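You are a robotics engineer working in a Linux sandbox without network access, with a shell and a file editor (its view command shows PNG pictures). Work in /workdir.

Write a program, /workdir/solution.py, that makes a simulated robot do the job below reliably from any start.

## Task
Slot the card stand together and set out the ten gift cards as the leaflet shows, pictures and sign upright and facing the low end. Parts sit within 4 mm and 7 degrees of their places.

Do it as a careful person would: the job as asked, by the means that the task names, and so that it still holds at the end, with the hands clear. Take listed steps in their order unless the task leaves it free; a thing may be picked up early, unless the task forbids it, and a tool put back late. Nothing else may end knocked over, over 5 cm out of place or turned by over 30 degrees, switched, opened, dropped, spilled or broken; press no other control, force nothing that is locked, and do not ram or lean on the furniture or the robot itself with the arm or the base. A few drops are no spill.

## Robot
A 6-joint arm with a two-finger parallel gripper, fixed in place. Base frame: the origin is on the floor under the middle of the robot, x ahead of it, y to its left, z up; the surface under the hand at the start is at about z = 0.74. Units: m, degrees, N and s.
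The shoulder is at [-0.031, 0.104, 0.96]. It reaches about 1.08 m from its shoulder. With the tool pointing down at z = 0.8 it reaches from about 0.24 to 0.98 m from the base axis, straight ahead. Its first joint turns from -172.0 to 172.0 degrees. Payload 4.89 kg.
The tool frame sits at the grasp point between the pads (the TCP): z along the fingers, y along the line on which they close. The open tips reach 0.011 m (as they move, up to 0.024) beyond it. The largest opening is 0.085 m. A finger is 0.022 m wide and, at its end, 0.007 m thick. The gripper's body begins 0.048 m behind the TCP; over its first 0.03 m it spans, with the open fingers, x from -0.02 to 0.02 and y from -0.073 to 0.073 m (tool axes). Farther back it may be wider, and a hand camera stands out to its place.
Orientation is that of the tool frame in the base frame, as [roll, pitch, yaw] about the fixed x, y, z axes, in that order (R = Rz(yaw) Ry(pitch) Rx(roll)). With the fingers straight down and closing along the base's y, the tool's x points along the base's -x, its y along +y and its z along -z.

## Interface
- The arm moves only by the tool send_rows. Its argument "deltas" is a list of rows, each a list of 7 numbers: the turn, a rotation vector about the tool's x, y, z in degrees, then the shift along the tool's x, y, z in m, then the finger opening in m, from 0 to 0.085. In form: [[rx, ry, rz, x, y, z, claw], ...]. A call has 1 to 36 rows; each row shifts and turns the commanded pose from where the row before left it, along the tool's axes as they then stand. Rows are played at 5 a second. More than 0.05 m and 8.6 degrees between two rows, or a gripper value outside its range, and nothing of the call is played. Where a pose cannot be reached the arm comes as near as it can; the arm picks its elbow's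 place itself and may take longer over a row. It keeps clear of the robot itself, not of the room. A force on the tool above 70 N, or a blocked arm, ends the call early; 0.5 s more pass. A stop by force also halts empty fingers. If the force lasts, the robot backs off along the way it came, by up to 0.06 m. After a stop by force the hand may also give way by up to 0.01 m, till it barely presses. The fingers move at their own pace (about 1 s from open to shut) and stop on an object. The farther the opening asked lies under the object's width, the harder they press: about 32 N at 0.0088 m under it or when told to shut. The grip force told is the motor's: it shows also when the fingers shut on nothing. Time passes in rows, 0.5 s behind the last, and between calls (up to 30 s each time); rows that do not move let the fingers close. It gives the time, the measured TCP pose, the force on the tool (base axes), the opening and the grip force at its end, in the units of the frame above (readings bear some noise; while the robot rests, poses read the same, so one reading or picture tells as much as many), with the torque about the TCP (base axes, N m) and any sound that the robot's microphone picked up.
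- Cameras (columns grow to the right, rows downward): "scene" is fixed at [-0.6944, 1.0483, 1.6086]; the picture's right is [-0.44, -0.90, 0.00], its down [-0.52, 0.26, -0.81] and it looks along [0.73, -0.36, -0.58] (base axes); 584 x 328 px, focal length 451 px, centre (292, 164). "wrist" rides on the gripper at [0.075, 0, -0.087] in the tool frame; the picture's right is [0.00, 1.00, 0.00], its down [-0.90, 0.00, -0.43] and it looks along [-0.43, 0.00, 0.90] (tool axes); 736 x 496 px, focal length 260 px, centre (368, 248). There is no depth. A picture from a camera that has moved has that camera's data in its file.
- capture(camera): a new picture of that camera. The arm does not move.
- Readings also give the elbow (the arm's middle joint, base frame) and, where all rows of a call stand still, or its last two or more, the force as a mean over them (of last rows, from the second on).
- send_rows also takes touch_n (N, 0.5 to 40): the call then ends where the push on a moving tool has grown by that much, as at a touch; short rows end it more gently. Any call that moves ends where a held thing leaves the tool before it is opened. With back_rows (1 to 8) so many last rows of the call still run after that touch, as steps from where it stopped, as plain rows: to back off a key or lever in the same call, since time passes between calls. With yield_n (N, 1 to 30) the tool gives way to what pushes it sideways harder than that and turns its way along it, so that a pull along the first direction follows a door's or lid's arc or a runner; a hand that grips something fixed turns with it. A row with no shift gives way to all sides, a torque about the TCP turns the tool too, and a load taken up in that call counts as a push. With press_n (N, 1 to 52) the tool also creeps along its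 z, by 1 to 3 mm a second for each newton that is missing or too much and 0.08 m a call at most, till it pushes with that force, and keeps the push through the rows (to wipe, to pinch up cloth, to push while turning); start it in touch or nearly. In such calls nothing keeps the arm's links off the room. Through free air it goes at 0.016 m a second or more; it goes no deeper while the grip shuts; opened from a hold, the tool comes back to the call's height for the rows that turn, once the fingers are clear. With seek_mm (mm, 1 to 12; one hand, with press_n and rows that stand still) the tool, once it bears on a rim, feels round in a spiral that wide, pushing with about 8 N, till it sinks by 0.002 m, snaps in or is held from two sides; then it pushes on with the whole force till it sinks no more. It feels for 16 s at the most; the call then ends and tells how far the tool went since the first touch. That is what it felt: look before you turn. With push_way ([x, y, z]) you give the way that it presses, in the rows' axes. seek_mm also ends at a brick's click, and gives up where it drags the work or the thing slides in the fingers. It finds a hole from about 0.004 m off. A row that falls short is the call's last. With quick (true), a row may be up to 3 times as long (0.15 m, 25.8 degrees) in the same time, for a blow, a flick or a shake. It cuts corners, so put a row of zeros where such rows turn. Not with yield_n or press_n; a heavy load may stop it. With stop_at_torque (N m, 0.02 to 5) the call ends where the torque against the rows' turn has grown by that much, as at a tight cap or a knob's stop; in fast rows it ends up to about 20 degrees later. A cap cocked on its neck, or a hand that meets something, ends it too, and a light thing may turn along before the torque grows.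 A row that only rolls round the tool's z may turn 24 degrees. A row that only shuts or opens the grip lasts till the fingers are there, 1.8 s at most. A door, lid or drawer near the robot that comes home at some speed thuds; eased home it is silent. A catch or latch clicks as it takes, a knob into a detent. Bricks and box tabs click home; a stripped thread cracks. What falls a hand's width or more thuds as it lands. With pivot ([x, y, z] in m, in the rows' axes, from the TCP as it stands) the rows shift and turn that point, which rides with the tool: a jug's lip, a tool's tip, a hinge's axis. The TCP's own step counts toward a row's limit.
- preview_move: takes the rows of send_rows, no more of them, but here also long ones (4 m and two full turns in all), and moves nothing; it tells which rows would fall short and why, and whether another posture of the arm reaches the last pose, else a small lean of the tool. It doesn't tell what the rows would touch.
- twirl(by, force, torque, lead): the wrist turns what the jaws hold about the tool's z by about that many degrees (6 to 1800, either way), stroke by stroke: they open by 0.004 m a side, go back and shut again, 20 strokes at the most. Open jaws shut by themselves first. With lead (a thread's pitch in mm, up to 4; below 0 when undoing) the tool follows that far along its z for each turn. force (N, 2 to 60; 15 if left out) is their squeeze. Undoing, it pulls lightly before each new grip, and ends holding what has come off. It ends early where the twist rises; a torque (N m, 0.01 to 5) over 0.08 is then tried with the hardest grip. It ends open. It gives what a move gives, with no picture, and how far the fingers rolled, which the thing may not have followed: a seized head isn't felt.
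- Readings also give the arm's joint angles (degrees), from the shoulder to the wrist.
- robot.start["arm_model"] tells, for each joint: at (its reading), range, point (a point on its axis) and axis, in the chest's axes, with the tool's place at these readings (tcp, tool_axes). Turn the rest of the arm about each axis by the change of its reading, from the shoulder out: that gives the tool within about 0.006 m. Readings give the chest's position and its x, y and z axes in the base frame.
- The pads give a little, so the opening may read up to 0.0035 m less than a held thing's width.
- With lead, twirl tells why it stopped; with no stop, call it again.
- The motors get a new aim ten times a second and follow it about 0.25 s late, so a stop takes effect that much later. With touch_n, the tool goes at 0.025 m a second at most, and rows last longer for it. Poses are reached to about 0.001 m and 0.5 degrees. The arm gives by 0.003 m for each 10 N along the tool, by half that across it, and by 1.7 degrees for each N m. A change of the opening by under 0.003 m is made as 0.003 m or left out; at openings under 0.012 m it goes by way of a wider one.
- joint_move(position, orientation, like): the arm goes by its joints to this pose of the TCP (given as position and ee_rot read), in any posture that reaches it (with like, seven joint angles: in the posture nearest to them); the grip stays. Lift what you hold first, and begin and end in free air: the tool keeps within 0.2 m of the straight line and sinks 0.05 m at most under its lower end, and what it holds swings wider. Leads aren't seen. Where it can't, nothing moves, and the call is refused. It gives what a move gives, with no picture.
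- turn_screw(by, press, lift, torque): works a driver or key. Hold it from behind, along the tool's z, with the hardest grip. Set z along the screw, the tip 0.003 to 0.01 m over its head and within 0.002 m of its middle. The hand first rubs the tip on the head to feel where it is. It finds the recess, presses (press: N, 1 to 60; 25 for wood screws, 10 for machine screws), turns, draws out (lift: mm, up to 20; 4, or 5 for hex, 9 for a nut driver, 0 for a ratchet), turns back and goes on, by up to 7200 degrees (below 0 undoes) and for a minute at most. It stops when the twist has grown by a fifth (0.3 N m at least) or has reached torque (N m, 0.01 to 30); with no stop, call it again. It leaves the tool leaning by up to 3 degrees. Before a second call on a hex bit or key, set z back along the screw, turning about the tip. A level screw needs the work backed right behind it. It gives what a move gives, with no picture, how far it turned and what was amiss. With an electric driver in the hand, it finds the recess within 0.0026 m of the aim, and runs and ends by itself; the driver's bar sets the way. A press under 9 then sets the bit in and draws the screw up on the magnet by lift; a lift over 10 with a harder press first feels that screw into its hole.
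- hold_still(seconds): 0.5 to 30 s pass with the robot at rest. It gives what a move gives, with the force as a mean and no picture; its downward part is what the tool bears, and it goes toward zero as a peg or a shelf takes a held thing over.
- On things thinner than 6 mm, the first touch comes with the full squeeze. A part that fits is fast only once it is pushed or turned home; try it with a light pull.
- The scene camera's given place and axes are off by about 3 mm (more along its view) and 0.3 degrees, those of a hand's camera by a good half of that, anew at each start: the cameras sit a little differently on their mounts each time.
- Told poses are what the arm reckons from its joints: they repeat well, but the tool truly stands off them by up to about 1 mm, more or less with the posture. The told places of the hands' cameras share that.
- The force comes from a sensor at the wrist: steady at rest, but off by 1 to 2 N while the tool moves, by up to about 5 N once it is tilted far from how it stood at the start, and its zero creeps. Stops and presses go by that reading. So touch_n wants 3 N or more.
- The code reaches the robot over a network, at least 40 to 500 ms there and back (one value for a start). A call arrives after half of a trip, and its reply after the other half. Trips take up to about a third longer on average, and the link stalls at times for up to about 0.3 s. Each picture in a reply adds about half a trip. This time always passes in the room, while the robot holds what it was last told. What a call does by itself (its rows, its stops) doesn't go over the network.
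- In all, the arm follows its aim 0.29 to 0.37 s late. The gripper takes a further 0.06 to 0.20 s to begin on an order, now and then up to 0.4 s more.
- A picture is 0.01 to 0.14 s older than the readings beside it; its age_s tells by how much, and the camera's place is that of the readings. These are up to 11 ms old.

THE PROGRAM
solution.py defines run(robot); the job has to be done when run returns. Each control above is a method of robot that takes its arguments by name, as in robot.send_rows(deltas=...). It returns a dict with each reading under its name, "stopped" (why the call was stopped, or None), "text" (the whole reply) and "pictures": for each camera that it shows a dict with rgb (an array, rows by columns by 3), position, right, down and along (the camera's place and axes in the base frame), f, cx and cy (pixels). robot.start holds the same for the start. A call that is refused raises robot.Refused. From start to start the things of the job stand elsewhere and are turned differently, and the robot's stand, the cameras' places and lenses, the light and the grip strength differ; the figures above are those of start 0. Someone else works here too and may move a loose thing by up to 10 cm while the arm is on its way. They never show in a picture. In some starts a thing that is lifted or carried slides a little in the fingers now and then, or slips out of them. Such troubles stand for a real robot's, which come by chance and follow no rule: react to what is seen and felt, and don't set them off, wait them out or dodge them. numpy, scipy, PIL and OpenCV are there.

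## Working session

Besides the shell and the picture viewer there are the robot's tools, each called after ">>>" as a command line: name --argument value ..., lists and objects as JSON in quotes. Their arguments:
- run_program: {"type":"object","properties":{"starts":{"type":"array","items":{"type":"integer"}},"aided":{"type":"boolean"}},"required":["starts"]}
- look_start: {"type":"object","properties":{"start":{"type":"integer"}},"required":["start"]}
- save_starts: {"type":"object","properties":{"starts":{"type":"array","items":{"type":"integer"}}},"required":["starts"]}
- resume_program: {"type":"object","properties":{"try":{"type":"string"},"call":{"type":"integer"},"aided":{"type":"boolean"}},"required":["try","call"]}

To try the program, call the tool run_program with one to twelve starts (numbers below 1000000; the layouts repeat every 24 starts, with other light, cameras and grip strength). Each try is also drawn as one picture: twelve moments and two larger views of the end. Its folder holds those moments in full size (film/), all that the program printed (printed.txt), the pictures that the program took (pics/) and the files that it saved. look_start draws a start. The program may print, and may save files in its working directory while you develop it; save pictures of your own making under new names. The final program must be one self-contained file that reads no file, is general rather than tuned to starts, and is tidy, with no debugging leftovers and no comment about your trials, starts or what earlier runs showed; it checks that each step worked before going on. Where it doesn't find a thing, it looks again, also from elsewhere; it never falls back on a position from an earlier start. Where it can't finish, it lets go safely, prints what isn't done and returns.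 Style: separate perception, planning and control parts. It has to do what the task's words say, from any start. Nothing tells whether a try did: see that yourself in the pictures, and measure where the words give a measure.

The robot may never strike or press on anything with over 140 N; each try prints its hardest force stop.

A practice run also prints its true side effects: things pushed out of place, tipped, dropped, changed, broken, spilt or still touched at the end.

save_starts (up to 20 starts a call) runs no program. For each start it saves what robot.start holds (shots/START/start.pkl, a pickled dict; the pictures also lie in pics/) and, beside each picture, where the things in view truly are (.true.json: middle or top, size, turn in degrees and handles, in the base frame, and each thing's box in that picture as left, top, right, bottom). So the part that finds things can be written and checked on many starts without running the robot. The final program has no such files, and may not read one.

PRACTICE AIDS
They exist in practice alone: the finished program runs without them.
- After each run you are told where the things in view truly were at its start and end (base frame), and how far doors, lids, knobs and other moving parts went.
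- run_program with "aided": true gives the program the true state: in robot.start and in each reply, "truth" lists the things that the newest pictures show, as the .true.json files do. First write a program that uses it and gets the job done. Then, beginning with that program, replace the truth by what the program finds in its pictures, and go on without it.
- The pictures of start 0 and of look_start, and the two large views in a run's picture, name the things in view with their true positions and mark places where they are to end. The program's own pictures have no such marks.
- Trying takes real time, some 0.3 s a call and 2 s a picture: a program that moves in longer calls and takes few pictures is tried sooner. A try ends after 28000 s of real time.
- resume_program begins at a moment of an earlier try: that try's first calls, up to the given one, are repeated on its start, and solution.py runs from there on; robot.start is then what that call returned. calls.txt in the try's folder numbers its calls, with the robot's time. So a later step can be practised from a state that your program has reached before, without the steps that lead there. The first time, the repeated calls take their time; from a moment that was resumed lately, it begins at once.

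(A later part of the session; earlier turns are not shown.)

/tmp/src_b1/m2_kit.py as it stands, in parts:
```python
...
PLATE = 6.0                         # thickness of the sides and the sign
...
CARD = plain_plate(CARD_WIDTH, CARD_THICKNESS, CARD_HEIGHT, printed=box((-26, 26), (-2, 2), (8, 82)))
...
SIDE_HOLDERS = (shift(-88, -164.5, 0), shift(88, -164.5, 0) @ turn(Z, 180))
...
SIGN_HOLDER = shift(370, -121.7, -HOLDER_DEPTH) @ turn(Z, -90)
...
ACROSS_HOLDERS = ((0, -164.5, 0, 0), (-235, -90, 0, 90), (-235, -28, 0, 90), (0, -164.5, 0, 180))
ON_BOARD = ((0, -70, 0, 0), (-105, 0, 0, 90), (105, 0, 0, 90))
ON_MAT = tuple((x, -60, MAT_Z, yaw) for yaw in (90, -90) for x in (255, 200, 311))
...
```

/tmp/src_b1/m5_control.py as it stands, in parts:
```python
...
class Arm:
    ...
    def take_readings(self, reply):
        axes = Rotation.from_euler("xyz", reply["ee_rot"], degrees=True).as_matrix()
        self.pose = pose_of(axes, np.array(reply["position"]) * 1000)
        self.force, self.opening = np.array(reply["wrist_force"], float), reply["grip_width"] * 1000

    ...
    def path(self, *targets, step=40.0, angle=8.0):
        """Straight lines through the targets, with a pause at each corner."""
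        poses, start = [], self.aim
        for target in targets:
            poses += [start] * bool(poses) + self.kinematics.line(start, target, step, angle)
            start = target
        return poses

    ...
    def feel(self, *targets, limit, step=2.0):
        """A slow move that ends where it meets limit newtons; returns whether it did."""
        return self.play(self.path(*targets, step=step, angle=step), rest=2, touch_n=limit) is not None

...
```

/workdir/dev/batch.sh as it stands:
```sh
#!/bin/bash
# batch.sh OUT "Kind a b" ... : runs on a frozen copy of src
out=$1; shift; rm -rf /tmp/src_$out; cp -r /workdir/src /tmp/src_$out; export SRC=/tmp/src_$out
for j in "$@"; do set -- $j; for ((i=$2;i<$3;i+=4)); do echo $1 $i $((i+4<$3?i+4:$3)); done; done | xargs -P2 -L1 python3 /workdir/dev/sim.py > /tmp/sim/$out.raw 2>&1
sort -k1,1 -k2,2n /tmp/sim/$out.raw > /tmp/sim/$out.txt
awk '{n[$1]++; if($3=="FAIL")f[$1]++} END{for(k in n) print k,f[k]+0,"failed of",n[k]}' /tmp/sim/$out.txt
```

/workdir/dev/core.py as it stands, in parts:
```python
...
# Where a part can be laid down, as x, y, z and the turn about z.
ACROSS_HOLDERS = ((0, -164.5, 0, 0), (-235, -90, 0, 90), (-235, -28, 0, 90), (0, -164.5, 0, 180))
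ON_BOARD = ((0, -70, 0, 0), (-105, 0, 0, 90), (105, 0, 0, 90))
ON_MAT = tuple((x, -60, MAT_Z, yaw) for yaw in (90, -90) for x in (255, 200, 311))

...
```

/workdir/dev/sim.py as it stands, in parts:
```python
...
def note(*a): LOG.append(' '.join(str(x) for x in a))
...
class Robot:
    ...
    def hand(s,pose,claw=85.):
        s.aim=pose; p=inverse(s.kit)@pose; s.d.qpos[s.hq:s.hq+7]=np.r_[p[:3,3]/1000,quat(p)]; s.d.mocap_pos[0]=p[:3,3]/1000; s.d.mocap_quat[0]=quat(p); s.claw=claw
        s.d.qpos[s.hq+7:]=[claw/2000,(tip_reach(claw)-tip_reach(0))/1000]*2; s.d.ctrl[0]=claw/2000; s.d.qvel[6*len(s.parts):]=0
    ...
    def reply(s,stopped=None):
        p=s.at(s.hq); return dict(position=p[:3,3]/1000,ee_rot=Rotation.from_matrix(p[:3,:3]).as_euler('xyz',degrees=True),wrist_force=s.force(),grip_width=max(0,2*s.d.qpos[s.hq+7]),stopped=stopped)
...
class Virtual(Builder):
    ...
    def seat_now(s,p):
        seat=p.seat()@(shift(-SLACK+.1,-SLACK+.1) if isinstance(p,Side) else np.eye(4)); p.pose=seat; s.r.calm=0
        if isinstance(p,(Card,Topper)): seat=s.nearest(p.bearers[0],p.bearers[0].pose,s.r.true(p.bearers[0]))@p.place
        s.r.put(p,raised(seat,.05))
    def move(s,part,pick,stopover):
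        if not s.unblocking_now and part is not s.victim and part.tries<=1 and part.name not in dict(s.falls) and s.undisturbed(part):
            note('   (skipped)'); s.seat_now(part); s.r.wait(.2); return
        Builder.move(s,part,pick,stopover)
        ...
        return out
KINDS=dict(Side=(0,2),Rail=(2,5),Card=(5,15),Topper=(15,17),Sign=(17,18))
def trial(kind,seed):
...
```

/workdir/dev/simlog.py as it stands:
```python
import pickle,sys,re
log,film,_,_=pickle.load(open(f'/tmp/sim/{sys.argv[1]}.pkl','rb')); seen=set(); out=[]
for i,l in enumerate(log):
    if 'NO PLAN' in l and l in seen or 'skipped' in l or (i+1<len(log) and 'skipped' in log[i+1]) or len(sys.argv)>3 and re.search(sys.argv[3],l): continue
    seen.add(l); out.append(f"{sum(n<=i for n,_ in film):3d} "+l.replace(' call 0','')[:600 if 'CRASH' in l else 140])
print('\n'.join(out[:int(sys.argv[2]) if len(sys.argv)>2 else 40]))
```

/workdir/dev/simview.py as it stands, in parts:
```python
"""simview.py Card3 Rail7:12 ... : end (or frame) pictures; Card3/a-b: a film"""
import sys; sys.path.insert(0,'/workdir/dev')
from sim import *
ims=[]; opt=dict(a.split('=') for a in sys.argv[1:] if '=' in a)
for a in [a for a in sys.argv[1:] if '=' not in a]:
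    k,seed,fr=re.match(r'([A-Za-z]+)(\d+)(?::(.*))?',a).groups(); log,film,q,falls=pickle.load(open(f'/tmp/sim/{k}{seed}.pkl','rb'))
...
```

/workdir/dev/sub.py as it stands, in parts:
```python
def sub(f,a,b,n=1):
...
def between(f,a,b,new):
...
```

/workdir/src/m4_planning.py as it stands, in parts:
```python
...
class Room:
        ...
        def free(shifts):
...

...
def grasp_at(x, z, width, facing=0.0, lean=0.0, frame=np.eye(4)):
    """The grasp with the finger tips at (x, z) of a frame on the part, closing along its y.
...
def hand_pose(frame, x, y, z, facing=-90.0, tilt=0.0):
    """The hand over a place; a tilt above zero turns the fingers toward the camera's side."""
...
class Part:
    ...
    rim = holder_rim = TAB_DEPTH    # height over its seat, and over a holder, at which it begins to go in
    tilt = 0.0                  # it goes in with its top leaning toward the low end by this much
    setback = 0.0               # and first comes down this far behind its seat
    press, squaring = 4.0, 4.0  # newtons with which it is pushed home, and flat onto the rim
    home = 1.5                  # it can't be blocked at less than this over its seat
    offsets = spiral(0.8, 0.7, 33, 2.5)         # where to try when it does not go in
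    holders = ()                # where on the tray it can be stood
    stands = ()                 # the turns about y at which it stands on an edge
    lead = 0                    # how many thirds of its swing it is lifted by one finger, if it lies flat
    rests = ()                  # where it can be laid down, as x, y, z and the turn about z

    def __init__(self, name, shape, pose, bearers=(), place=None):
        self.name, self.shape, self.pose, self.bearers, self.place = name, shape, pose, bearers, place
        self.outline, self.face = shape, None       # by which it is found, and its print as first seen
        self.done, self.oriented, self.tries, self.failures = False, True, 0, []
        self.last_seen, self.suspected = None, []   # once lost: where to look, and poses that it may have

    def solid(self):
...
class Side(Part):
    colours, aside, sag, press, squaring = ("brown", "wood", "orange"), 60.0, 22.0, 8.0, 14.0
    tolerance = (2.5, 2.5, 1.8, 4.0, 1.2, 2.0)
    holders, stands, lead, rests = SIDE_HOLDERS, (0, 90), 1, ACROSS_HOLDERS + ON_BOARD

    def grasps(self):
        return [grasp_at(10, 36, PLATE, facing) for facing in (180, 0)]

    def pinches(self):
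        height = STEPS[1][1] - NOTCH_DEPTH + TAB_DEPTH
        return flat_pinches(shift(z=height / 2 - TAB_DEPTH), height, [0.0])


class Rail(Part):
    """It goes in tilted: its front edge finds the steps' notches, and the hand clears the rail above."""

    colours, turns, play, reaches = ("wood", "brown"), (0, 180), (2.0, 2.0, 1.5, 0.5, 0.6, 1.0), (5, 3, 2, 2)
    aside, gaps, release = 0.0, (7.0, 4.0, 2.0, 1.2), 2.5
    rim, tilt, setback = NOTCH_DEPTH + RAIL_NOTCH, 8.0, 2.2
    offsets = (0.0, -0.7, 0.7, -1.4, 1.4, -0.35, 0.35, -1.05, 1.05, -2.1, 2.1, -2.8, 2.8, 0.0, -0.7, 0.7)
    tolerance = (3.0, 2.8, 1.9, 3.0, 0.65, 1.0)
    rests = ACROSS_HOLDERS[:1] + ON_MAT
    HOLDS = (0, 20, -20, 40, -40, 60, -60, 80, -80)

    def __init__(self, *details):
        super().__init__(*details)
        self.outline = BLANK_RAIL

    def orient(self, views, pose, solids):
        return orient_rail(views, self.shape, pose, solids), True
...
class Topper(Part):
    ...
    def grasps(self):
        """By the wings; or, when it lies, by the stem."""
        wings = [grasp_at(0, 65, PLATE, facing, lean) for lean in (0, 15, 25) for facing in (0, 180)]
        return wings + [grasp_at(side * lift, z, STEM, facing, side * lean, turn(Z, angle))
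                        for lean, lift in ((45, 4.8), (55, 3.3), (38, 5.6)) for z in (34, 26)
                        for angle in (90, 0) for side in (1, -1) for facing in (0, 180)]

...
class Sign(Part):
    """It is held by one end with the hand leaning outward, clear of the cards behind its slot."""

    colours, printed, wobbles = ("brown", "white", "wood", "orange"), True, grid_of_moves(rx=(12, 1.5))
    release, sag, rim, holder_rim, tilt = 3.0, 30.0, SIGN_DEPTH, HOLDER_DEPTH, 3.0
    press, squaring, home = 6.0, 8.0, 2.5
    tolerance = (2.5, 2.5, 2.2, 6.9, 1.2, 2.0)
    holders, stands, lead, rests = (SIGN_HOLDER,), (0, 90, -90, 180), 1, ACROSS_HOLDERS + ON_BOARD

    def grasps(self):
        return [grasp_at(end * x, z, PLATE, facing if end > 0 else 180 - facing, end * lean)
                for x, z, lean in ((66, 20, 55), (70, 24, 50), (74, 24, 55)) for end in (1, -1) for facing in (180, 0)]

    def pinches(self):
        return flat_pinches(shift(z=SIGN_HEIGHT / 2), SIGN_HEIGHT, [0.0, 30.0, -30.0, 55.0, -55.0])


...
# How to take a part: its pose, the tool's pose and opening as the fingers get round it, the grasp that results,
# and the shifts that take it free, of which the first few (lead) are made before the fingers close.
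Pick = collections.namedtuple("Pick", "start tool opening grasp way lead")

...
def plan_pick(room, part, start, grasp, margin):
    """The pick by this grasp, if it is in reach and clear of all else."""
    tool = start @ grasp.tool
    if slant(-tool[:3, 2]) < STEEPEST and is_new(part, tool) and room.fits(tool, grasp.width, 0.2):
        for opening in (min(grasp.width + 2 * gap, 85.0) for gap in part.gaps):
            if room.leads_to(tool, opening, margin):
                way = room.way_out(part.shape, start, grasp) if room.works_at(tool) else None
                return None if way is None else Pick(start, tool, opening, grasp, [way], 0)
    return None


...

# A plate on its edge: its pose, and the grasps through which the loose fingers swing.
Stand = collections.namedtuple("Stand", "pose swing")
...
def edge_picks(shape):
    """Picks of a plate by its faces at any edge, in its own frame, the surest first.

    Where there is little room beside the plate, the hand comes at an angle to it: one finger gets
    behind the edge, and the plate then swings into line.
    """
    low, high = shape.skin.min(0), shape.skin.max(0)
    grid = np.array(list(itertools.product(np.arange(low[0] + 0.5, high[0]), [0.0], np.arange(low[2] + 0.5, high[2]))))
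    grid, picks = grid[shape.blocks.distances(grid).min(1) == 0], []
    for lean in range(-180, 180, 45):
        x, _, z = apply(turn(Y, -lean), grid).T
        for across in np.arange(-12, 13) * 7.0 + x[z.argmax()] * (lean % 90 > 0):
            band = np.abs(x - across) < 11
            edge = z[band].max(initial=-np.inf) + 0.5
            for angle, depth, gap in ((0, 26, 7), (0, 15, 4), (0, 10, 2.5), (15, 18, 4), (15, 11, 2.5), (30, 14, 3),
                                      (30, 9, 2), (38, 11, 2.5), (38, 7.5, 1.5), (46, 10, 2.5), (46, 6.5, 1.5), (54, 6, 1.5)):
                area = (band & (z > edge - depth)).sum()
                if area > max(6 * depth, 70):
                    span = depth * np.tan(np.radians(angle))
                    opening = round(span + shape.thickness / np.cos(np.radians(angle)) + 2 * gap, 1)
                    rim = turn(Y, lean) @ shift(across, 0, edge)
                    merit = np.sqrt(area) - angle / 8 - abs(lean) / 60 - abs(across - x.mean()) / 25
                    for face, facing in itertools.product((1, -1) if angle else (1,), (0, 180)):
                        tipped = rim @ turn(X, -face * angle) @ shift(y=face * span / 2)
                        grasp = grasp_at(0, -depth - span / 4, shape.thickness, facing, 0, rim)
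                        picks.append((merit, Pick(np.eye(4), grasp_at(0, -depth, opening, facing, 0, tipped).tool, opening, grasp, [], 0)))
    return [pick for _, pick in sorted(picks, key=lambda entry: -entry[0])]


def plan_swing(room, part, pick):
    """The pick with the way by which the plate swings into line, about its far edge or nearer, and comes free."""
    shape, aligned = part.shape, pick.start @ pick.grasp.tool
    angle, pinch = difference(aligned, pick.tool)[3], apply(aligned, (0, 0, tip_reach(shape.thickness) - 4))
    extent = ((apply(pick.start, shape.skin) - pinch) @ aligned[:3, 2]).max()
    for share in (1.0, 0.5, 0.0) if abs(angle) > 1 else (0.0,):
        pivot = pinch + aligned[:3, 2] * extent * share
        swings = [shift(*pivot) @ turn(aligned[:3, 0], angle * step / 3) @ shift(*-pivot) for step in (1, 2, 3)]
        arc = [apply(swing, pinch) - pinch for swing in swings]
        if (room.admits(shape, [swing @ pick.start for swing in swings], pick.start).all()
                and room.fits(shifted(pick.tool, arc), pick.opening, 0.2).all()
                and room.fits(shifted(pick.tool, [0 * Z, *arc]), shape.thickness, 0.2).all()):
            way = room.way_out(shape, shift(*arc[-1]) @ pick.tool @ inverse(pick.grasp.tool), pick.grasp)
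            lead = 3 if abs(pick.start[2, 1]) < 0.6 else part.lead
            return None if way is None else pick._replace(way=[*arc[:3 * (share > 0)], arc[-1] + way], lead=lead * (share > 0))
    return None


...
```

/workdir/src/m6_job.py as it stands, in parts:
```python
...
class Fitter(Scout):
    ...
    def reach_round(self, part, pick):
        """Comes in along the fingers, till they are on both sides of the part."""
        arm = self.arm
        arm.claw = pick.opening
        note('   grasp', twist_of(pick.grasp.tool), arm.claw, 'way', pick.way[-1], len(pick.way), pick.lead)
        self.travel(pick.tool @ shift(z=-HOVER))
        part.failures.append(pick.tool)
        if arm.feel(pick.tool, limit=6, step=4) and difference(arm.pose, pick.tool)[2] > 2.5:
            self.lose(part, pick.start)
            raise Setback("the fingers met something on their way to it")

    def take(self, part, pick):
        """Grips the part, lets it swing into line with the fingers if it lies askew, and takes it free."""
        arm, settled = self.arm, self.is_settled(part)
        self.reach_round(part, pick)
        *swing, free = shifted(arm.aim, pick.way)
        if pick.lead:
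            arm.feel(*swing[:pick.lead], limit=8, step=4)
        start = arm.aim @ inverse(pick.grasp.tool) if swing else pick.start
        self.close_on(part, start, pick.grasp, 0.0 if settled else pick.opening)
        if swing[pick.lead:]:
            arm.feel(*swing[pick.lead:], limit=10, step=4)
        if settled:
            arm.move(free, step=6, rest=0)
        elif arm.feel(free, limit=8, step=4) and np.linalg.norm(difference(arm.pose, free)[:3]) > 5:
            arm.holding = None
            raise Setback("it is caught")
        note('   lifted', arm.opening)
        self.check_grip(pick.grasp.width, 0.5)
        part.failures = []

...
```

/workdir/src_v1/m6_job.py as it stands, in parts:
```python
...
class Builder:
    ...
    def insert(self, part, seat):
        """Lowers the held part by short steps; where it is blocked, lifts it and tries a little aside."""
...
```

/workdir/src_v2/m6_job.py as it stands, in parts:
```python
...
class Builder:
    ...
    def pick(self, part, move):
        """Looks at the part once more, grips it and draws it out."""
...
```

```bash
cd /workdir && time dev/batch.sh b2 "Rail 0 24" "Side 0 12" "Topper 0 20" "Sign 0 12"; cat /tmp/sim/b2.txt
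```

```text
Sign 2 failed of 12
Side 6 failed of 12
Topper 5 failed of 20
Rail 8 failed of 24
Rail 0 ok   four slot  ([3, 13, 67], 105, 15) msm   28N 12s
Rail 1 ok   four slot  ([287, -49, 13], 78, 13) msm   20N 13s
Rail 2 ok   socket rai ([70, 15, 58], 75, 24) msm   24N 9s
Rail 3 ok   socket rai ([166, -39, -2], 90, 0) msm   25N 5s
Rail 4 FAIL three slot ([237, -58, -2], 90, 0) msmmmmmmmmmmsssssssssssssUsUsmRssssssmm no longer NO PLAN ['purple ca', 'orange ca'] 30N 43s
Rail 5 ok   three slot ([234, -60, -2], 90, 0) msmmmmsssRRRsRmmm no longer  29N 43s
Rail 6 ok   four slot  ([245, -38, 19], 90, 2) msm NO PLAN  20N 8s
Rail 7 ok   four slot  ([199, -34, 20], 91, 3) msm   20N 5s
Rail 8 ok   socket rai ([180, -50, -1], 90, 0) msm   25N 5s
Rail 9 FAIL three slot ([15, -35, 26], 110, 20) msmmmmmssssRssssUsssUssUsUsLsssLsssLsssLRssRR no longer NO PLAN ['four slot', 'blue card', 'purple ca'] 29N 45s
Rail 10 ok   three slot ([255, -60, -3], 90, 0) msm   25N 4s
Rail 11 ok   socket rai ([129, -30, 23], 178, 90) msLsm   27N 8s
Rail 12 ok   socket rai ([201, -59, -2], 90, 0) msm   25N 5s
Rail 13 FAIL three slot ([0, -34, 21], 100, 10) msms NO PLAN ['three slo', 'pink card', 'green car'] 25N 16s
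Rail 14 FAIL three slot ([219, -56, 60], 91, 26) msmmmmmmmmmmsssssssssssssUsUssUssUsmRssssssmmsmsmsmsm no longer NO PLAN ['purple ca', 'orange ca'] 30N 51s
Rail 15 FAIL three slot ([255, -60, -1], 90, 1) msmmmmmmmmmmsssssssssssssUsUsmRssssssRmmm no longer NO PLAN ['purple ca', 'orange ca'] 31N 70s
Rail 16 ok   four slot  ([311, -60, -2], 91, 1) msm   29N 4s
Rail 17 FAIL three slot ([231, -55, -1], 90, 0) msmmmmsssssRsRRsms no longer NO PLAN ['purple ca', 'orange ca'] 27N 20s
Rail 18 ok   four slot  ([170, -29, 78], 109, 31) msm   28N 9s
Rail 19 ok   four slot  ([228, -39, 41], 90, 13) msm   20N 10s
Rail 20 ok   socket rai ([200, -60, -2], 90, 0) msm   24N 6s
Rail 21 FAIL three slot ([169, -88, -2], 90, 179) msLsLsmmmmmmmmmmsssssssssssssUsUsLsssssssLssssLssssLssssLssssLRsssRRm no longer NO PLAN ['socket ra', 'red card', 'black car'] 31N 73s
Rail 22 ok   four slot  ([1, 12, 65], 90, 0) msm   28N 10s
Rail 23 FAIL three slot ([43, -64, 17], 177, 89) msLsmmmmmmmmmmsssssssssssssUsUsUsmRsssssRUsmmmmm no longer NO PLAN ['purple ca', 'orange ca'] 33N 84s
Side 0 ok   right side ([57, 30, 3], 180, 90) msLsRm   19N 13s
Side 1 ok   right side ([62, -143, 1], 169, 80) msRsRm   20N 14s
Side 2 FAIL left side  ([-39, -21, 3], 0, 90) msRsLsLsRsRsRsRs NO PLAN ['left side', 'socket ra', 'four slot'] 13N 9s
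Side 3 FAIL left side  ([-60, -143, 1], 11, 80) msRsLsRsRsLsRsRs NO PLAN ['left side', 'socket ra', 'four slot'] 22N 11s
Side 4 ok   right side ([64, -163, 4], 180, 90) msRm   26N 12s
Side 5 ok   right side ([92, -79, 3], 0, 90) msRsRsLsRm   19N 13s
Side 6 FAIL right side ([17, -28, 3], 179, 89) msRsLsRsRsLsRsLs NO PLAN ['right sid', 'socket ra', 'four slot'] 13N 10s
Side 7 FAIL right side ([100, 30, 39], 91, 4) msRmmmmmsssRRRmLsLsLsLsLsLsLsL no longer ['three slo', 'pink card', 'green car'] 28N 56s
Side 8 FAIL left side  ([-90, -76, 3], 180, 90) msLsRsLsRsLsLsRs NO PLAN ['left side', 'socket ra', 'four slot'] 13N 15s
Side 9 ok   right side ([100, 31, 36], 90, 1) ms   13N 3s
Side 10 FAIL right side ([69, -165, 35], 90, 0) msmmmmmmsssRRRmLsLsLsLsLsLsLsL no longer ['three slo', 'pink card', 'green car'] 28N 53s
Side 11 ok   left side  ([-100, 31, 36], 90, 0) ms   21N 4s
Sign 0 FAIL sign       ([43, -109, 3], 0, 90) msRsRsLsRsRsRsRs  ['sign'] 28N 15s
Sign 1 ok   sign       ([249, -95, 5], 90, 0) msRm   26N 9s
Sign 2 FAIL sign       ([141, -120, -2], 9, 98) msLsRsLsRsLsLsRs  ['sign'] 28N 13s
Sign 3 ok   sign       ([286, -122, 5], 90, 0) msRm   28N 8s
Sign 4 ok   sign       ([311, -123, 5], 90, 0) msRm   28N 12s
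Sign 5 ok   sign       ([309, -122, 5], 90, 0) msRm   28N 10s
Sign 6 ok   sign       ([192, -110, 5], 89, 1) msRm   28N 8s
Sign 7 ok   sign       ([66, -115, -3], 11, 100) msLsRsRsRsRsRm   28N 23s
Sign 8 ok   sign       ([304, -122, 6], 90, 0) msRm   28N 8s
Sign 9 ok   sign       ([49, -104, 0], 170, 81) msLsRsRsRm   28N 19s
Sign 10 ok   sign       ([370, -121, 16], 90, 0) msRm   28N 11s
Sign 11 ok   sign       ([0, -74, 8], 90, 0) ms   26N 2s
Topper 0 ok   right butt ([127, 58, 151], 90, 0) ms   26N 2s
Topper 1 ok   right butt ([255, 7, -8], 0, 90) msmm   26N 8s
Topper 2 FAIL left butte ([18, 56, 4], 180, 90) ms NO PLAN ['left butt'] 28N 8s
Topper 3 ok   left butte ([197, 19, 4], 90, 76) msLsm   28N 7s
Topper 4 ok   right butt ([243, 78, 5], 90, 77) msm   21N 5s
Topper 5 ok   right butt ([236, 64, 4], 90, 76) msm   21N 5s
Topper 6 ok   right butt ([240, 68, 4], 90, 77) msm   26N 5s
Topper 7 ok   right butt ([128, 57, 151], 91, 1) ms   26N 2s
Topper 8 ok   left butte ([233, 46, -8], 180, 90) msLsmm   28N 10s
Topper 9 ok   right butt ([127, 57, 152], 90, 1) ms   26N 2s
Topper 10 ok   right butt ([368, 72, 43], 90, 0) msm   18N 4s
Topper 11 FAIL left butte ([369, 11, 43], 90, 0) msmsmsmsmsUsLsLs  ['left butt'] 28N 14s
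Topper 12 FAIL left butte ([368, 11, 43], 89, 1) msmsmsmsmsmsmsms  ['left butt'] 15N 5s
Topper 13 ok   right butt ([127, 57, 151], 89, 1) ms   26N 2s
Topper 14 ok   right butt ([260, 76, 4], 90, 76) msm   26N 5s
Topper 15 ok   right butt ([369, 72, 44], 90, 1) msm   18N 4s
Topper 16 ok   right butt ([369, 72, 43], 91, 1) msm   18N 4s
Topper 17 ok   right butt ([234, 65, 5], 90, 76) msm   21N 3s
Topper 18 FAIL left butte ([153, 86, -9], 180, 90) ms NO PLAN ['left butt'] 28N 7s
Topper 19 FAIL left butte ([369, 11, 44], 90, 1) msmsmsmsmsLsLsmm  ['left butt'] 15N 13s
real	8m44.243s
user	17m10.128s
sys	0m1.186s
```

```bash
cd /workdir && python3 dev/simlog.py Rail4 60 'lowered|grip error|lifted|gripped' | cut -c1-150 | head -60; echo; python3 dev/simlog.py Topper12 20 | cut -c1-150
```

```text
  0 == three slot rail move
  1    grasp [  0.    0.   16.8 180.    0.    0. ] 38.0 way [ 0.  0. 18.] 1 0
  5    SLIP at [252.4 -59.8 115.5]
  6 PRINT three slot rail: it slipped out of the fingers
  8 == three slot rail search
  9    FOUND three slot rail [237.2 -57.8  -1.6] normal slant 90 up slant 0
  9 == three slot rail move
 10    grasp [  0.    0.   16.8 180.    0.    0. ] 38.0 way [-0.1  0.  18. ] 1 0
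 17    feel 0 [ 4.5  2.2 -3. ] -> [3.  2.2 6.7] F [-0.  -0.1  0.2]
 18    feel 0 [ 0.   2.2 -7. ] -> [0.  2.2 2.7] F [ 0.  -0.1  0.3]
 19    feel 0 [ 0.  -0.6 -7. ] -> [-0.   0.1 -0.1] F [-0.   0.2  0.2]
 22 released three slot rail [-0.2 -0.3  0.1 -0.1  0.1 -0.1] True
 25 PRINT socket rail: it is no longer where it was
 25 PRINT four slot rail: it is no longer where it was
 25 PRINT red card: it is no longer where it was
 25 PRINT black card: it is no longer where it was
 25 PRINT white card: it is no longer where it was
 25 PRINT blue card: it is no longer where it was
 25 PRINT purple card: it is no longer where it was
 25 PRINT orange card: it is no longer where it was
 25 PRINT teal card: it is no longer where it was
 25 PRINT left butterfly: it is no longer where it was
 25 PRINT right butterfly: it is no longer where it was
 25 == socket rail search
 26    FOUND socket rail [ 14.8  57.5 102.1] normal slant 90 up slant 0
 26 == four slot rail search
 27    FOUND four slot rail [ 8.4 10.2 60.2] normal slant 89 up slant 1
 27 == red card search
 28    FOUND red card [-53.1  56.8 143.2] normal slant 90 up slant 0
 28 == black card search
 29    FOUND black card [ 16.4  57.1 143.4] normal slant 90 up slant 0
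 29 == white card search
 30    FOUND white card [ 85.   57.2 143.4] normal slant 90 up slant 1
 30 == blue card search
 31    FOUND blue card [-96.2  15.2 101.5] normal slant 97 up slant 7
 31 == purple card search
 32    FOUND purple card [-456.7  -71.6  -26.3] normal slant 1 up slant 89
 32 == orange card search
 33    FOUND orange card [1092.9   43.8 -722.1] normal slant 90 up slant 180
 33 PRINT orange card: it was not found
 35 == orange card search
 36    FOUND orange card [1093.8   42.3 -722.2] normal slant 90 up slant 180
 36 PRINT orange card: it was not found
 38 == orange card search
 39    FOUND orange card [1092.7   42.9 -722.6] normal slant 90 up slant 180
 39 PRINT orange card: it was not found
 41 == teal card search
 42    FOUND teal card [112.1  10.3 102.2] normal slant 90 up slant 0
 42 == left butterfly search
 43    FOUND left butterfly [-112.3   57.5  150.8] normal slant 89 up slant 1
 43 == right butterfly search
 44    FOUND right butterfly [142.1  57.2 151.3] normal slant 90 up slant 0
 44 NO PLAN purple card [-417.   -91.8  -25.8   54.4  -89.3  -87.9]
 44    blockers ['red card', 'left butterfly']
 44 == socket rail unblock
 45    grasp [  0.   0.  91. 180.   0.   0.] 30.0 way [-0.  -0.1 18. ] 1 0
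 51    feel 0 [ 0.  0. -8.] -> [0.  0.  0.3] F [0.  0.  0.7]
 54 released red card [ 0.1  0.1  0.1 -3.3  0.3 -0. ] True
 54 == socket rail search
 55    FOUND socket rail [ 14.9  57.7 101.9] normal slant 90 up slant 0

  0 == left butterfly move
  1    grasp [  6.2   0.   88.3 178.5   0.  -23.5] 30.0 way [ 0.  0. 18.] 1 0
  4    gripped 7.376146546659037 [ 0.  -0.   0.3]
  4 PRINT left butterfly: the fingers did not close on it
  6 == left butterfly search
  7    FOUND left butterfly [367.8  11.1  43.2] normal slant 89 up slant 1
  7 == left butterfly move
  8    grasp [  6.2   0.   88.3 178.5   0.  -23.5] 30.0 way [ 0.1 -0.1 18. ] 1 0
 11    gripped 7.376147218424708 [-0.   0.   0.3]
 11 PRINT left butterfly: the fingers did not close on it
 13 == left butterfly search
 14    FOUND left butterfly [368.4  10.8  43.4] normal slant 90 up slant 0
 14 == left butterfly move
 15    grasp [   6.2   -0.    88.3   -0.  -165.    -0. ] 30.0 way [ 0.1 -0.1 18. ] 1 0
 18    gripped 7.376173652183554 [0.  0.  0.3]
 18 PRINT left butterfly: the fingers did not close on it
 20 == left butterfly search
 21    FOUND left butterfly [368.7  10.8  43.6] normal slant 89 up slant 1
 21 == left butterfly move
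 22    grasp [   6.2   -0.    88.3   -0.  -165.    -0. ] 30.0 way [ 0. -0. 18.] 1 0
```

```bash
cd /workdir && python3 dev/simlog.py Side2 60 'lowered' | cut -c1-150; echo; python3 dev/simlog.py Rail13 40 'lowered|grip error'| cut -c1-150
```

```text
  0 == left side move
  1    grasp [ 10.   -0.   60.1   0.  180.    0. ] 30.0 way [ 0.  0. 18.] 1 0
  4    gripped 5.953271790673655 [0.1 0.2 0.3]
  4       grip error [ 0.1 -0.  -0.1  0.  -0.1  0. ]
  5    lifted 5.953289147397161
  5    SLIP at [-98.4 -33.4  33.5]
  6 PRINT left side: it slipped out of the fingers
  8 == left side search
  9    FOUND left side [-39.1 -21.4   3.2] normal slant 0 up slant 90
  9 == left side retrieve
  9    grasp [-86.1   0.    7.  127.3  -0.  127.3] 21.5 way [ 54.1 -12.2 128.3] 4 1
 13    gripped 0 [0. 0. 0.]
 13 PRINT left side: the fingers did not close on it
 15 == left side search
 16    FOUND left side [-38.6 -21.    3.1] normal slant 1 up slant 90
 16 == left side lay_down
 16    grasp [ 0.  16.1 22.8 90.   0.   0. ] 85.0 way [ 0.  0. 18.] 1 0
 19    gripped 62.37536409953736 [ 0.1 -0.1  0.2]
 19       grip error [ 0.1  0.4 -0.   0.3 -0.  -0.8]
 20    lifted 62.37393557087235
 24 == left side search
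 25    FOUND left side [ -0.7 -69.4   2.3] normal slant 1 up slant 90
 25 == left side lay_down
 25    grasp [ 0.  16.1 22.8 90.   0.   0. ] 85.0 way [ 0.  0. 18.] 1 0
 28    gripped 62.385061431167124 [-0.2  0.2  0.2]
 28       grip error [ 0.9  0.7 -0.  -0.2 -0.  -0.4]
 29    lifted 62.37304808296472
 33 == left side search
 34    FOUND left side [  1.1 -70.1   3.1] normal slant 0 up slant 90
 34 == left side retrieve
 34    grasp [  6.9   0.   77.  127.3  -0.  127.3] 21.5 way [  0.1 -18.   52.6] 4 1
 38    gripped 0 [0. 0. 0.]
 38 PRINT left side: the fingers did not close on it
 40 == left side search
 41    FOUND left side [  0.9 -70.8   3.1] normal slant 0 up slant 90
 41 == left side retrieve
 41    grasp [ 6.9 -0.  77.   0.  90.   0. ] 21.5 way [  0.1 -17.8  52.7] 4 1
 45    gripped 0 [0. 0. 0.]
 45 PRINT left side: the fingers did not close on it
 47 == left side search
 48    FOUND left side [  1.4 -70.6   2.9] normal slant 1 up slant 89
 48 NO PLAN left side [-19.1 -35.3   2.3  89.3   0.3   0.9]
 48 == left side retrieve
 48    grasp [ 28.    0.  117.5 180.    0.    0. ] 18.4 way [33.3  1.  93.7] 4 1
 52    gripped 0 [0. 0. 0.]
 52 PRINT left side: the fingers did not close on it
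 54 == left side search
 55    FOUND left side [  0.5 -65.4   3.1] normal slant 1 up slant 90
 55 == left side retrieve
 55    grasp [ 28.   -0.  117.6   0.  180.    0. ] 21.5 way [ 43.6   2.6 103.7] 4 1
 59    gripped 0 [0. 0. 0.]
 59 PRINT left side: the fingers did not close on it
 61 == left side search
 62    FOUND left side [  1.2 -64.3   2.9] normal slant 0 up slant 90
 62 NO PLAN (settled) sign [ 370.  -121.7   -9.     0.     0.   -90. ]
 65 PRINT not done: ['left side', 'socket rail', 'four slot rail', 'three slot rail', 'red card', 'black card', 'white card', 'blue card', 'purp

  0 == three slot rail move
  1    grasp [  0.    0.   16.8 180.    0.    0. ] 38.0 way [ 0.  0. 18.] 1 0
  4    gripped 23.930106509459776 [-0.   0.   0.6]
  5    lifted 23.929914608700184
  5    SLIP at [ 11.  -37.6 110.8]
  6 PRINT three slot rail: it slipped out of the fingers
  8 == three slot rail search
  9    FOUND three slot rail [ -0.2 -33.9  20.7] normal slant 100 up slant 10
  9 == three slot rail move
  9    grasp [  0.    0.   16.8 180.    0.    0. ] 38.0 way [ 0.  0. 18.] 1 0
 12    gripped 23.930272655957197 [0.4 0.4 0.3]
 13    lifted 23.929858225068273
 16    feel 0 [ 4.5  2.2 -3. ] -> [3.  2.2 7. ] F [-0.  -0.1  0.2]
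 17    feel 0 [ 0.   2.2 -7. ] -> [0.  2.1 5. ] F [-0.  -0.1  0.4]
 18    feel 0 [-0.7  2.2 -7. ] -> [-0.7  2.2  3.6] F [ 0.1 -0.   0.4]
 19    feel 0 [-0.7 -0.6 -7. ] -> [-0.6  0.   2.2] F [0.1 0.2 0.3]
 20    feel 0 [-1.3 -0.9 -7. ] -> [-1.3 -0.3  4.2] F [-0.   0.3  0.3]
 21    feel 0 [-0.1 -0.9 -7. ] -> [-0.1 -0.9  6.2] F [-0.   0.1  0.3]
 22    feel 0 [-0.7 -1.6 -7. ] -> [-0.7 -1.6  6.2] F [-0.   0.1  0.3]
 23    feel 0 [-1.9 -1.  -7. ] -> [-1.5 -0.9  6.2] F [0.6 0.  0.2]
 24    feel 0 [ 0.5 -1.  -7. ] -> [ 0.4 -0.8  5.2] F [0.1 0.1 0.4]
 25    feel 0 [-0.7 -2.2 -7. ] -> [-0.7 -2.2  6.2] F [-0.   0.1  0.3]
 28 PRINT three slot rail: it is not where it should be
 30 == three slot rail search
 31    FOUND three slot rail [ -0.7 -39.3  21.7] normal slant 107 up slant 17
 31 NO PLAN three slot rail [ -0.7 -36.4  31.3 -16.8  -0.2  -0.4]
 31 NO PLAN (settled) sign [ 370.  -121.7   -9.    -0.    -0.   -90. ]
 34 PRINT not done: ['three slot rail', 'pink card', 'green card', 'yellow card', 'sign']
```

```bash
cd /workdir && python3 - <<'EOF'
import sys; sys.path.insert(0,'dev')
from sub import *
sub('dev/sim.py',"note('   (skipped)'); s.seat_now(part);","note('   (skipped)'); s.r.hand(hand_pose(s.kit,0,-100,330),s.arm.claw); s.arm.take_readings(s.r.reply()); s.arm.aim=s.r.aim.copy(); s.seat_now(part);")
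sub(4,"wings = [grasp_at(0, 65, PLATE, facing, lean) for lean in (0, 15, 25) for facing in (0, 180)]","wings = [grasp_at(0, z, PLATE, facing, lean) for lean, z in ((0, 65), (15, 68), (25, 70)) for facing in (0, 180)]")
EOF
python3 dev/simview.py Side2:10-14 Side2:35-39 az=-150 el=15 span=260
```

```text
(no output)
```

View /workdir/view/a.png

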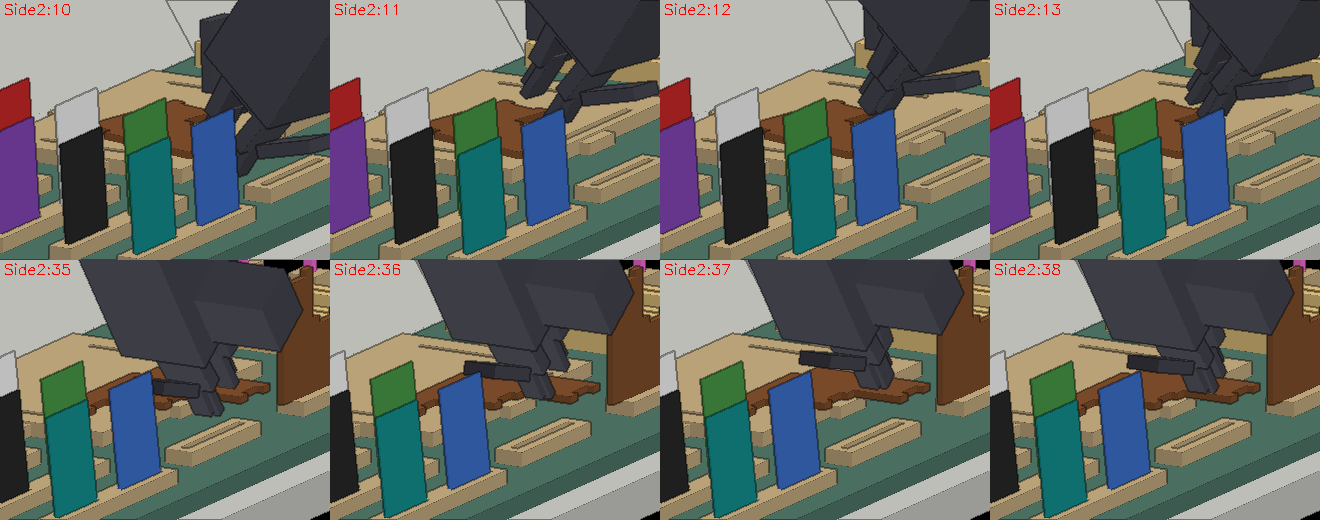

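```bash
cd /workdir && python3 - <<'EOF'
import sys; sys.path.insert(0,'dev')
from sub import *
between(2,"ACROSS_HOLDERS =","ON_MAT =",'''ON_SIDE_HOLDERS = tuple((x, -167, 0, yaw) for yaw in (0, 90) for x in (-88, 88))
ON_CARD_HOLDERS = tuple((x, -165, 0, 90) for x in (-215, -285))
''')
sub(4,"SIDE_HOLDERS, (0, 90), 1, ACROSS_HOLDERS + ON_BOARD","SIDE_HOLDERS, (0, 90), 1, ON_SIDE_HOLDERS")
sub(4,"(SIGN_HOLDER,), (0, 90, -90, 180), 1, ACROSS_HOLDERS + ON_BOARD","(SIGN_HOLDER,), (0, 90, -90, 180), 1, ON_CARD_HOLDERS + ON_SIDE_HOLDERS")
sub(4,"rests = ACROSS_HOLDERS[:1] + ON_MAT","rests = ((0, -164.5, 0, 0), *ON_MAT)")
sub(4,'''            for angle, depth, gap in ((0, 26, 7), (0, 15, 4), (0, 10, 2.5), (15, 18, 4), (15, 11, 2.5), (30, 14, 3),
                                      (30, 9, 2), (38, 11, 2.5), (38, 7.5, 1.5), (46, 10, 2.5), (46, 6.5, 1.5), (54, 6, 1.5)):
                area = (band & (z > edge - depth)).sum()
                if area > max(6 * depth, 70):''','''            for angle, depth, gap in BITES:
                area = (band & (z > edge - depth)).sum()
                if area > max(6 * depth, 70) and (angle <= 30 or shape is CARD):''')
sub(4,'''# A plate on its edge:''','''# How the fingers can get round a plate's edge: their angle to the plate, their depth, and their gap to it.
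BITES = ((0, 26, 7), (0, 15, 4), (0, 10, 2.5), (15, 18, 4), (15, 11, 2.5), (30, 14, 3), (30, 9, 2),
         (38, 11, 2.5), (38, 7.5, 1.5), (46, 10, 2.5), (46, 6.5, 1.5), (54, 6, 1.5))

# A plate on its edge:''')
sub('dev/sim.py',"KINDS=dict(","exec(os.environ.get('SET',''))\nKINDS=dict(")
EOF
time dev/batch.sh b3 "Side 0 12" "Sign 0 12"; cat /tmp/sim/b3.txt
```

```text
Sign 0 failed of 12
Side 0 failed of 12
Side 0 ok   right side ([57, 30, 3], 180, 90) msLsRm   19N 19s
Side 1 ok   right side ([62, -143, 1], 169, 80) msRsRm   18N 19s
Side 2 ok   left side  ([-39, -21, 3], 0, 90) msLsRm   18N 17s
Side 3 ok   left side  ([-60, -143, 1], 11, 80) msRsLsRm   18N 18s
Side 4 ok   right side ([64, -163, 4], 180, 90) msRm   18N 15s
Side 5 ok   right side ([92, -79, 3], 0, 90) msLsRm   18N 16s
Side 6 ok   right side ([17, -28, 3], 179, 89) msLsRm   18N 19s
Side 7 ok   right side ([100, 30, 39], 91, 4) msRm   18N 15s
Side 8 ok   left side  ([-90, -76, 3], 180, 90) msLsRm   19N 19s
Side 9 ok   right side ([100, 31, 36], 90, 1) ms   13N 4s
Side 10 ok   right side ([69, -165, 35], 90, 0) msmm   19N 11s
Side 11 ok   left side  ([-100, 31, 36], 90, 0) ms   21N 5s
Sign 0 ok   sign       ([43, -109, 3], 0, 90) msLsRsRm   29N 33s
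Sign 1 ok   sign       ([249, -95, 5], 90, 0) msRm   26N 12s
Sign 2 ok   sign       ([141, -120, -2], 9, 98) msLsRsRm   29N 27s
Sign 3 ok   sign       ([286, -122, 5], 90, 0) msRm   28N 12s
Sign 4 ok   sign       ([311, -123, 5], 90, 0) msRm   28N 16s
Sign 5 ok   sign       ([309, -122, 5], 90, 0) msRm   28N 14s
Sign 6 ok   sign       ([192, -110, 5], 89, 1) msRm   28N 12s
Sign 7 ok   sign       ([66, -115, -3], 11, 100) msLsRsRm   29N 29s
Sign 8 ok   sign       ([304, -122, 6], 90, 0) msRm   28N 12s
Sign 9 ok   sign       ([49, -104, 0], 170, 81) msLsRm   28N 21s
Sign 10 ok   sign       ([370, -121, 16], 90, 0) msRm   28N 11s
Sign 11 ok   sign       ([0, -74, 8], 90, 0) ms   26N 3s
real	3m26.103s
user	6m18.842s
sys	0m0.791s
```

```bash
cd /workdir && for t in Side1 Side3 Sign0 Sign2 Sign7; do python3 dev/simlog.py $t 22 'lowered|feel|released|search$|SLIP' | cut -c1-130 | sed -n 6,20p; echo; done
```

```text
  6 PRINT right side: it slipped out of the fingers
  8 == right side search
  9    FOUND right side [  61.8 -142.7    1.1] normal slant 169 up slant 80
  9 == right side retrieve
  9    grasp [ 35.    0.  109.6 180.    0.    0. ] 21.0 way [18.5 12.  63.7] 4 1
 13    gripped 10.009050532626278 [-0.4 -0.3  3.3]
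 13       grip error [  0.1 -32.8   1.  -20.1   0.1   0. ]
 15 PRINT right side: it is caught
 17 == right side search
 18    FOUND right side [  61.8 -140.8    0.4] normal slant 170 up slant 81
 18 == right side retrieve
 18    grasp [ 28.    0.  113.9 180.    0.    0. ] 14.2 way [ 6.3  4.6 43.5] 4 1
 22    gripped 7.46544376727013 [-0.2 -0.1  2.6]
 22       grip error [ -0.4 -14.9  -0.5  -8.9   0.6  -0. ]
 24    lifted 5.939866869950671

  6 PRINT left side: it slipped out of the fingers
  8 == left side search
  9    FOUND left side [ -60.2 -143.1    1.5] normal slant 11 up slant 80
  9 == left side retrieve
  9    grasp [ 35.    0.  109.6 180.    0.    0. ] 21.0 way [21.2  5.1 63.8] 4 1
 13    gripped 9.82613954906531 [-0.6 -0.1  3.2]
 13       grip error [ 0.1 32.7  0.6 20.   0.1 -0. ]
 15 PRINT left side: it is caught
 17 == left side search
 18    FOUND left side [ -62.1 -139.1    0.8] normal slant 11 up slant 80
 18 == left side lay_down
 18    grasp [ 0.  16.1 22.8 90.   0.   0. ] 68.5 way [ 0.  0. 18.] 1 0
 21    gripped 62.373671722605536 [-0.1 -0.1 -0.3]
 21       grip error [-0.5  0.1 -0.   0.1 -0.  -0.7]
 22    lifted 62.37313078597362

  6 PRINT sign: it slipped out of the fingers
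  8 == sign search
  9    FOUND sign [  42.7 -109.4    2.8] normal slant 0 up slant 90
  9 == sign lay_down
  9    grasp [ 0. 21. 17. 90.  0.  0.] 58.0 way [ 0.  0. 18.] 1 0
 12    gripped 33.73134178912991 [-0.2  0.   0.3]
 12       grip error [-0.3  0.2 -0.   0.1 -0.  -0.1]
 13    lifted 33.73127052220393
 18 == sign search
 19    FOUND sign [-215.1 -165.8    2.7] normal slant 0 up slant 90
 19 == sign retrieve
 19    grasp [-84.9   0.   14.  127.3  -0.  127.3] 19.0 way [ 4.7  0.2 55.5] 4 1
 23    gripped 7.900668429597708 [ 0.  -0.   3.6]
 23       grip error [2.3 9.7 0.1 0.  0.  7.7]
 25    lifted 5.819781718624718

  6 PRINT sign: it slipped out of the fingers
  8 == sign search
  9    FOUND sign [ 141.5 -120.2   -1.9] normal slant 9 up slant 98
  9 == sign lay_down
  9    grasp [30. 21. 17. 90.  0.  0.] 58.0 way [ 0.  0. 18.] 1 0
 12    gripped 33.73227777282961 [-0.1 -0.   1. ]
 12       grip error [ 0.  -0.2  0.  -0.1  0.  -0.3]
 13    lifted 33.73127460037389
 17 == sign search
 18    FOUND sign [-214.9 -164.9    3.1] normal slant 1 up slant 90
 18 == sign retrieve
 18    grasp [  84.9    0.    14.   127.3    0.  -127.3] 19.0 way [ 4.4  0.3 55.5] 4 1
 22    gripped 7.831207283055064 [ 0.1 -0.1  3.7]
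 22       grip error [-1.7  8.9  0.2 -0.  -0.2 -7.2]
 24    lifted 5.819776851870808

  6 PRINT sign: it slipped out of the fingers
  8 == sign search
  9    FOUND sign [  65.9 -115.4   -3.3] normal slant 11 up slant 100
  9 == sign lay_down
  9    grasp [30. 21. 17. 90.  0.  0.] 44.0 way [ 0.  0. 18.] 1 0
 12    gripped 33.747317234648825 [-0.  -0.1  0.8]
 12       grip error [ 0.2  0.4 -0.  -0.6  0.  -0.7]
 13    lifted 33.73164870536664
 18 == sign search
 19    FOUND sign [-215.1 -164.8    2.5] normal slant 1 up slant 90
 19 == sign retrieve
 19    grasp [-84.9   0.   14.  127.3  -0.  127.3] 19.0 way [ 3.   3.1 55.6] 4 1
 23    gripped 7.8973890611772175 [-0.1 -0.1  3.8]
 23       grip error [1.6 9.2 0.  0.  0.1 7.4]
 25    lifted 5.819776523586599
```

```bash
cd /workdir && SET="Side.lead=Sign.lead=3" dev/batch.sh b4 "Side 0 8" "Sign 0 4" ; cat /tmp/sim/b4.txt;  for t in Side1 Side3 Side4; do python3 dev/simlog.py $t 22 'lowered|feel|released|search$|SLIP' | cut -c1-130 | sed -n 9,14p; echo; done
```

```text
Sign 0 failed of 4
Side 0 failed of 8
Side 0 ok   right side ([57, 30, 3], 180, 90) msLsRm   19N 18s
Side 1 ok   right side ([62, -143, 1], 169, 80) msRm   18N 17s
Side 2 ok   left side  ([-39, -21, 3], 0, 90) msLsRm   18N 16s
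Side 3 ok   left side  ([-60, -143, 1], 11, 80) msRm   18N 15s
Side 4 ok   right side ([64, -163, 4], 180, 90) msRm   18N 16s
Side 5 ok   right side ([92, -79, 3], 0, 90) msLsRm   18N 16s
Side 6 ok   right side ([17, -28, 3], 179, 89) msLsRm   18N 18s
Side 7 ok   right side ([100, 30, 39], 91, 4) msRm   18N 14s
Sign 0 ok   sign       ([43, -109, 3], 0, 90) msLsRsRm   29N 33s
Sign 1 ok   sign       ([249, -95, 5], 90, 0) msRm   26N 13s
Sign 2 ok   sign       ([141, -120, -2], 9, 98) msLsRsRm   29N 29s
Sign 3 ok   sign       ([286, -122, 5], 90, 0) msRm   28N 12s
  9 == right side retrieve
  9    grasp [ 35.    0.  109.6 180.    0.    0. ] 21.0 way [18.5 12.  63.7] 4 3
 13    gripped 5.994319138263541 [1.2 0.5 2.9]
 13       grip error [-0.6 -0.9 -5.6 -0.5 -2.7  0. ]
 14    lifted 5.953112955029966
 14    stand [-108.  -124.    -3.5    0.     0.     0. ] -0.0 -0.0

  9 == left side retrieve
  9    grasp [ 35.    0.  109.6 180.    0.    0. ] 21.0 way [21.2  5.1 63.8] 4 3
 13    gripped 5.968024834890886 [0.7 0.3 2.5]
 13       grip error [-0.3  0.6 -5.5  0.3 -2.9 -0. ]
 14    lifted 5.953464016933243
 14    stand [-108.  -124.    -3.5    0.     0.     0. ] -0.0 -0.0

  9 == right side retrieve
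  9    grasp [ 35.    0.  115.3 180.    0.    0. ] 16.1 way [13.5 -2.8 69.9] 4 3
 13    gripped 5.917887766452711 [ 0.  -0.  -0.7]
 13       grip error [-1.4  4.1 -7.4  2.4  0.9 -0. ]
 14    lifted 5.877952899695991
 14    stand [-108.  -124.    -3.5    0.     0.     0. ] -0.0 -0.0
```

```bash
cd /workdir && python3 - <<'EOF'
import sys; sys.path.insert(0,'dev')
from sub import *
sub(4,"    lead = 0                    # how many thirds of its swing it is lifted by one finger, if it lies flat\n","")
sub(4,"holders, stands, lead, rests = SIDE_HOLDERS, (0, 90), 1, ON","holders, stands, rests = SIDE_HOLDERS, (0, 90), ON")
sub(4,"holders, stands, lead, rests = (SIGN_HOLDER,), (0, 90, -90, 180), 1, ON","holders, stands, rests = (SIGN_HOLDER,), (0, 90, -90, 180), ON")
sub(4,'''            lead = 3 if abs(pick.start[2, 1]) < 0.6 else part.lead
            return None if way is None else pick._replace(way=[*arc[:3 * (share > 0)], arc[-1] + way], lead=lead * (share > 0))''',
'''            flat_card = shape is CARD and abs(pick.start[2, 1]) > 0.6
            return None if way is None else pick._replace(way=[*arc[:3 * (share > 0)], arc[-1] + way], loosely=not flat_card)''')
sub(4,'''# and the shifts that take it free, of which the first few (lead) are made before the fingers close.
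Pick = collections.namedtuple("Pick", "start tool opening grasp way lead")''','''# and the shifts that swing it into line with the fingers (loosely: before they close) and, last, take it free.
Pick = collections.namedtuple("Pick", "start tool opening grasp way loosely", defaults=((), False))''')
sub(4,"grasp, [way], 0)","grasp, [way])")
sub(4,"opening, grasp, [], 0)))","opening, grasp)))")
sub(6,'''        if pick.lead:
            arm.feel(*swing[:pick.lead], limit=8, step=4)''','''        if swing and pick.loosely:
            arm.feel(*swing, limit=8, step=4)''')
sub(6,'''        if swing[pick.lead:]:
            arm.feel(*swing[pick.lead:], limit=10, step=4)''','''        if swing and not pick.loosely:
            arm.feel(*swing, limit=10, step=4)''')
sub(6,"len(pick.way), pick.lead)","len(pick.way), pick.loosely)")
EOF
time dev/batch.sh b5 "Rail 0 40" "Topper 0 32"; grep -v 'ms   \|msm   ' /tmp/sim/b5.txt
```

```text
Topper 5 failed of 32
Rail 1 failed of 40
Rail 6 ok   four slot  ([245, -38, 19], 90, 2) msm NO PLAN  20N 12s
Rail 11 ok   socket rai ([129, -30, 23], 178, 90) msLsm   27N 13s
Rail 13 FAIL three slot ([0, -34, 21], 100, 10) msms NO PLAN ['three slo', 'pink card', 'green car'] 25N 27s
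Rail 21 ok   three slot ([169, -88, -2], 90, 179) msLsLsm   28N 15s
Rail 23 ok   three slot ([43, -64, 17], 177, 89) msLsm   28N 11s
Rail 27 ok   three slot ([54, -70, 12], 180, 90) msLsm   28N 12s
Rail 30 ok   socket rai ([24, 25, 85], 167, 87) msLsm   27N 12s
Rail 33 ok   four slot  ([311, -43, 0], 0, 90) msLsm   28N 16s
Topper 1 ok   right butt ([255, 7, -8], 0, 90) msmm   26N 11s
Topper 2 FAIL left butte ([18, 56, 4], 180, 90) ms NO PLAN ['left butt'] 28N 10s
Topper 3 ok   left butte ([197, 19, 4], 90, 76) msLsm   28N 9s
Topper 8 ok   left butte ([233, 46, -8], 180, 90) msLsmm   28N 12s
Topper 11 ok   left butte ([-35, 58, 164], 102, 12) msUsLsmm   28N 23s
Topper 18 FAIL left butte ([153, 86, -9], 180, 90) ms NO PLAN ['left butt'] 28N 10s
Topper 19 FAIL left butte ([2, 49, 4], 180, 90) ms NO PLAN ['left butt'] 28N 11s
Topper 22 ok   left butte ([-205, 28, 4], 90, 76) msLsm   30N 12s
Topper 24 FAIL left butte ([150, 82, -4], 20, 86) ms NO PLAN ['left butt'] 28N 10s
Topper 26 FAIL left butte ([152, 81, -3], 21, 85) ms NO PLAN ['left butt'] 28N 11s
Topper 28 ok   right butt ([262, 86, -8], 179, 89) msLsLsLsLsmm   26N 20s
Topper 30 ok   left butte ([19, -28, 92], 140, 128) msLsLsLsLsm   28N 17s
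real	5m57.631s
user	11m23.030s
sys	0m1.365s
```

```bash
cd /workdir && python3 dev/simview.py Topper2 Topper18 Topper19 Topper24 Card6 Card11 Card18 Card20 az=70 el=40 span=420
```

```text
(no output)
```

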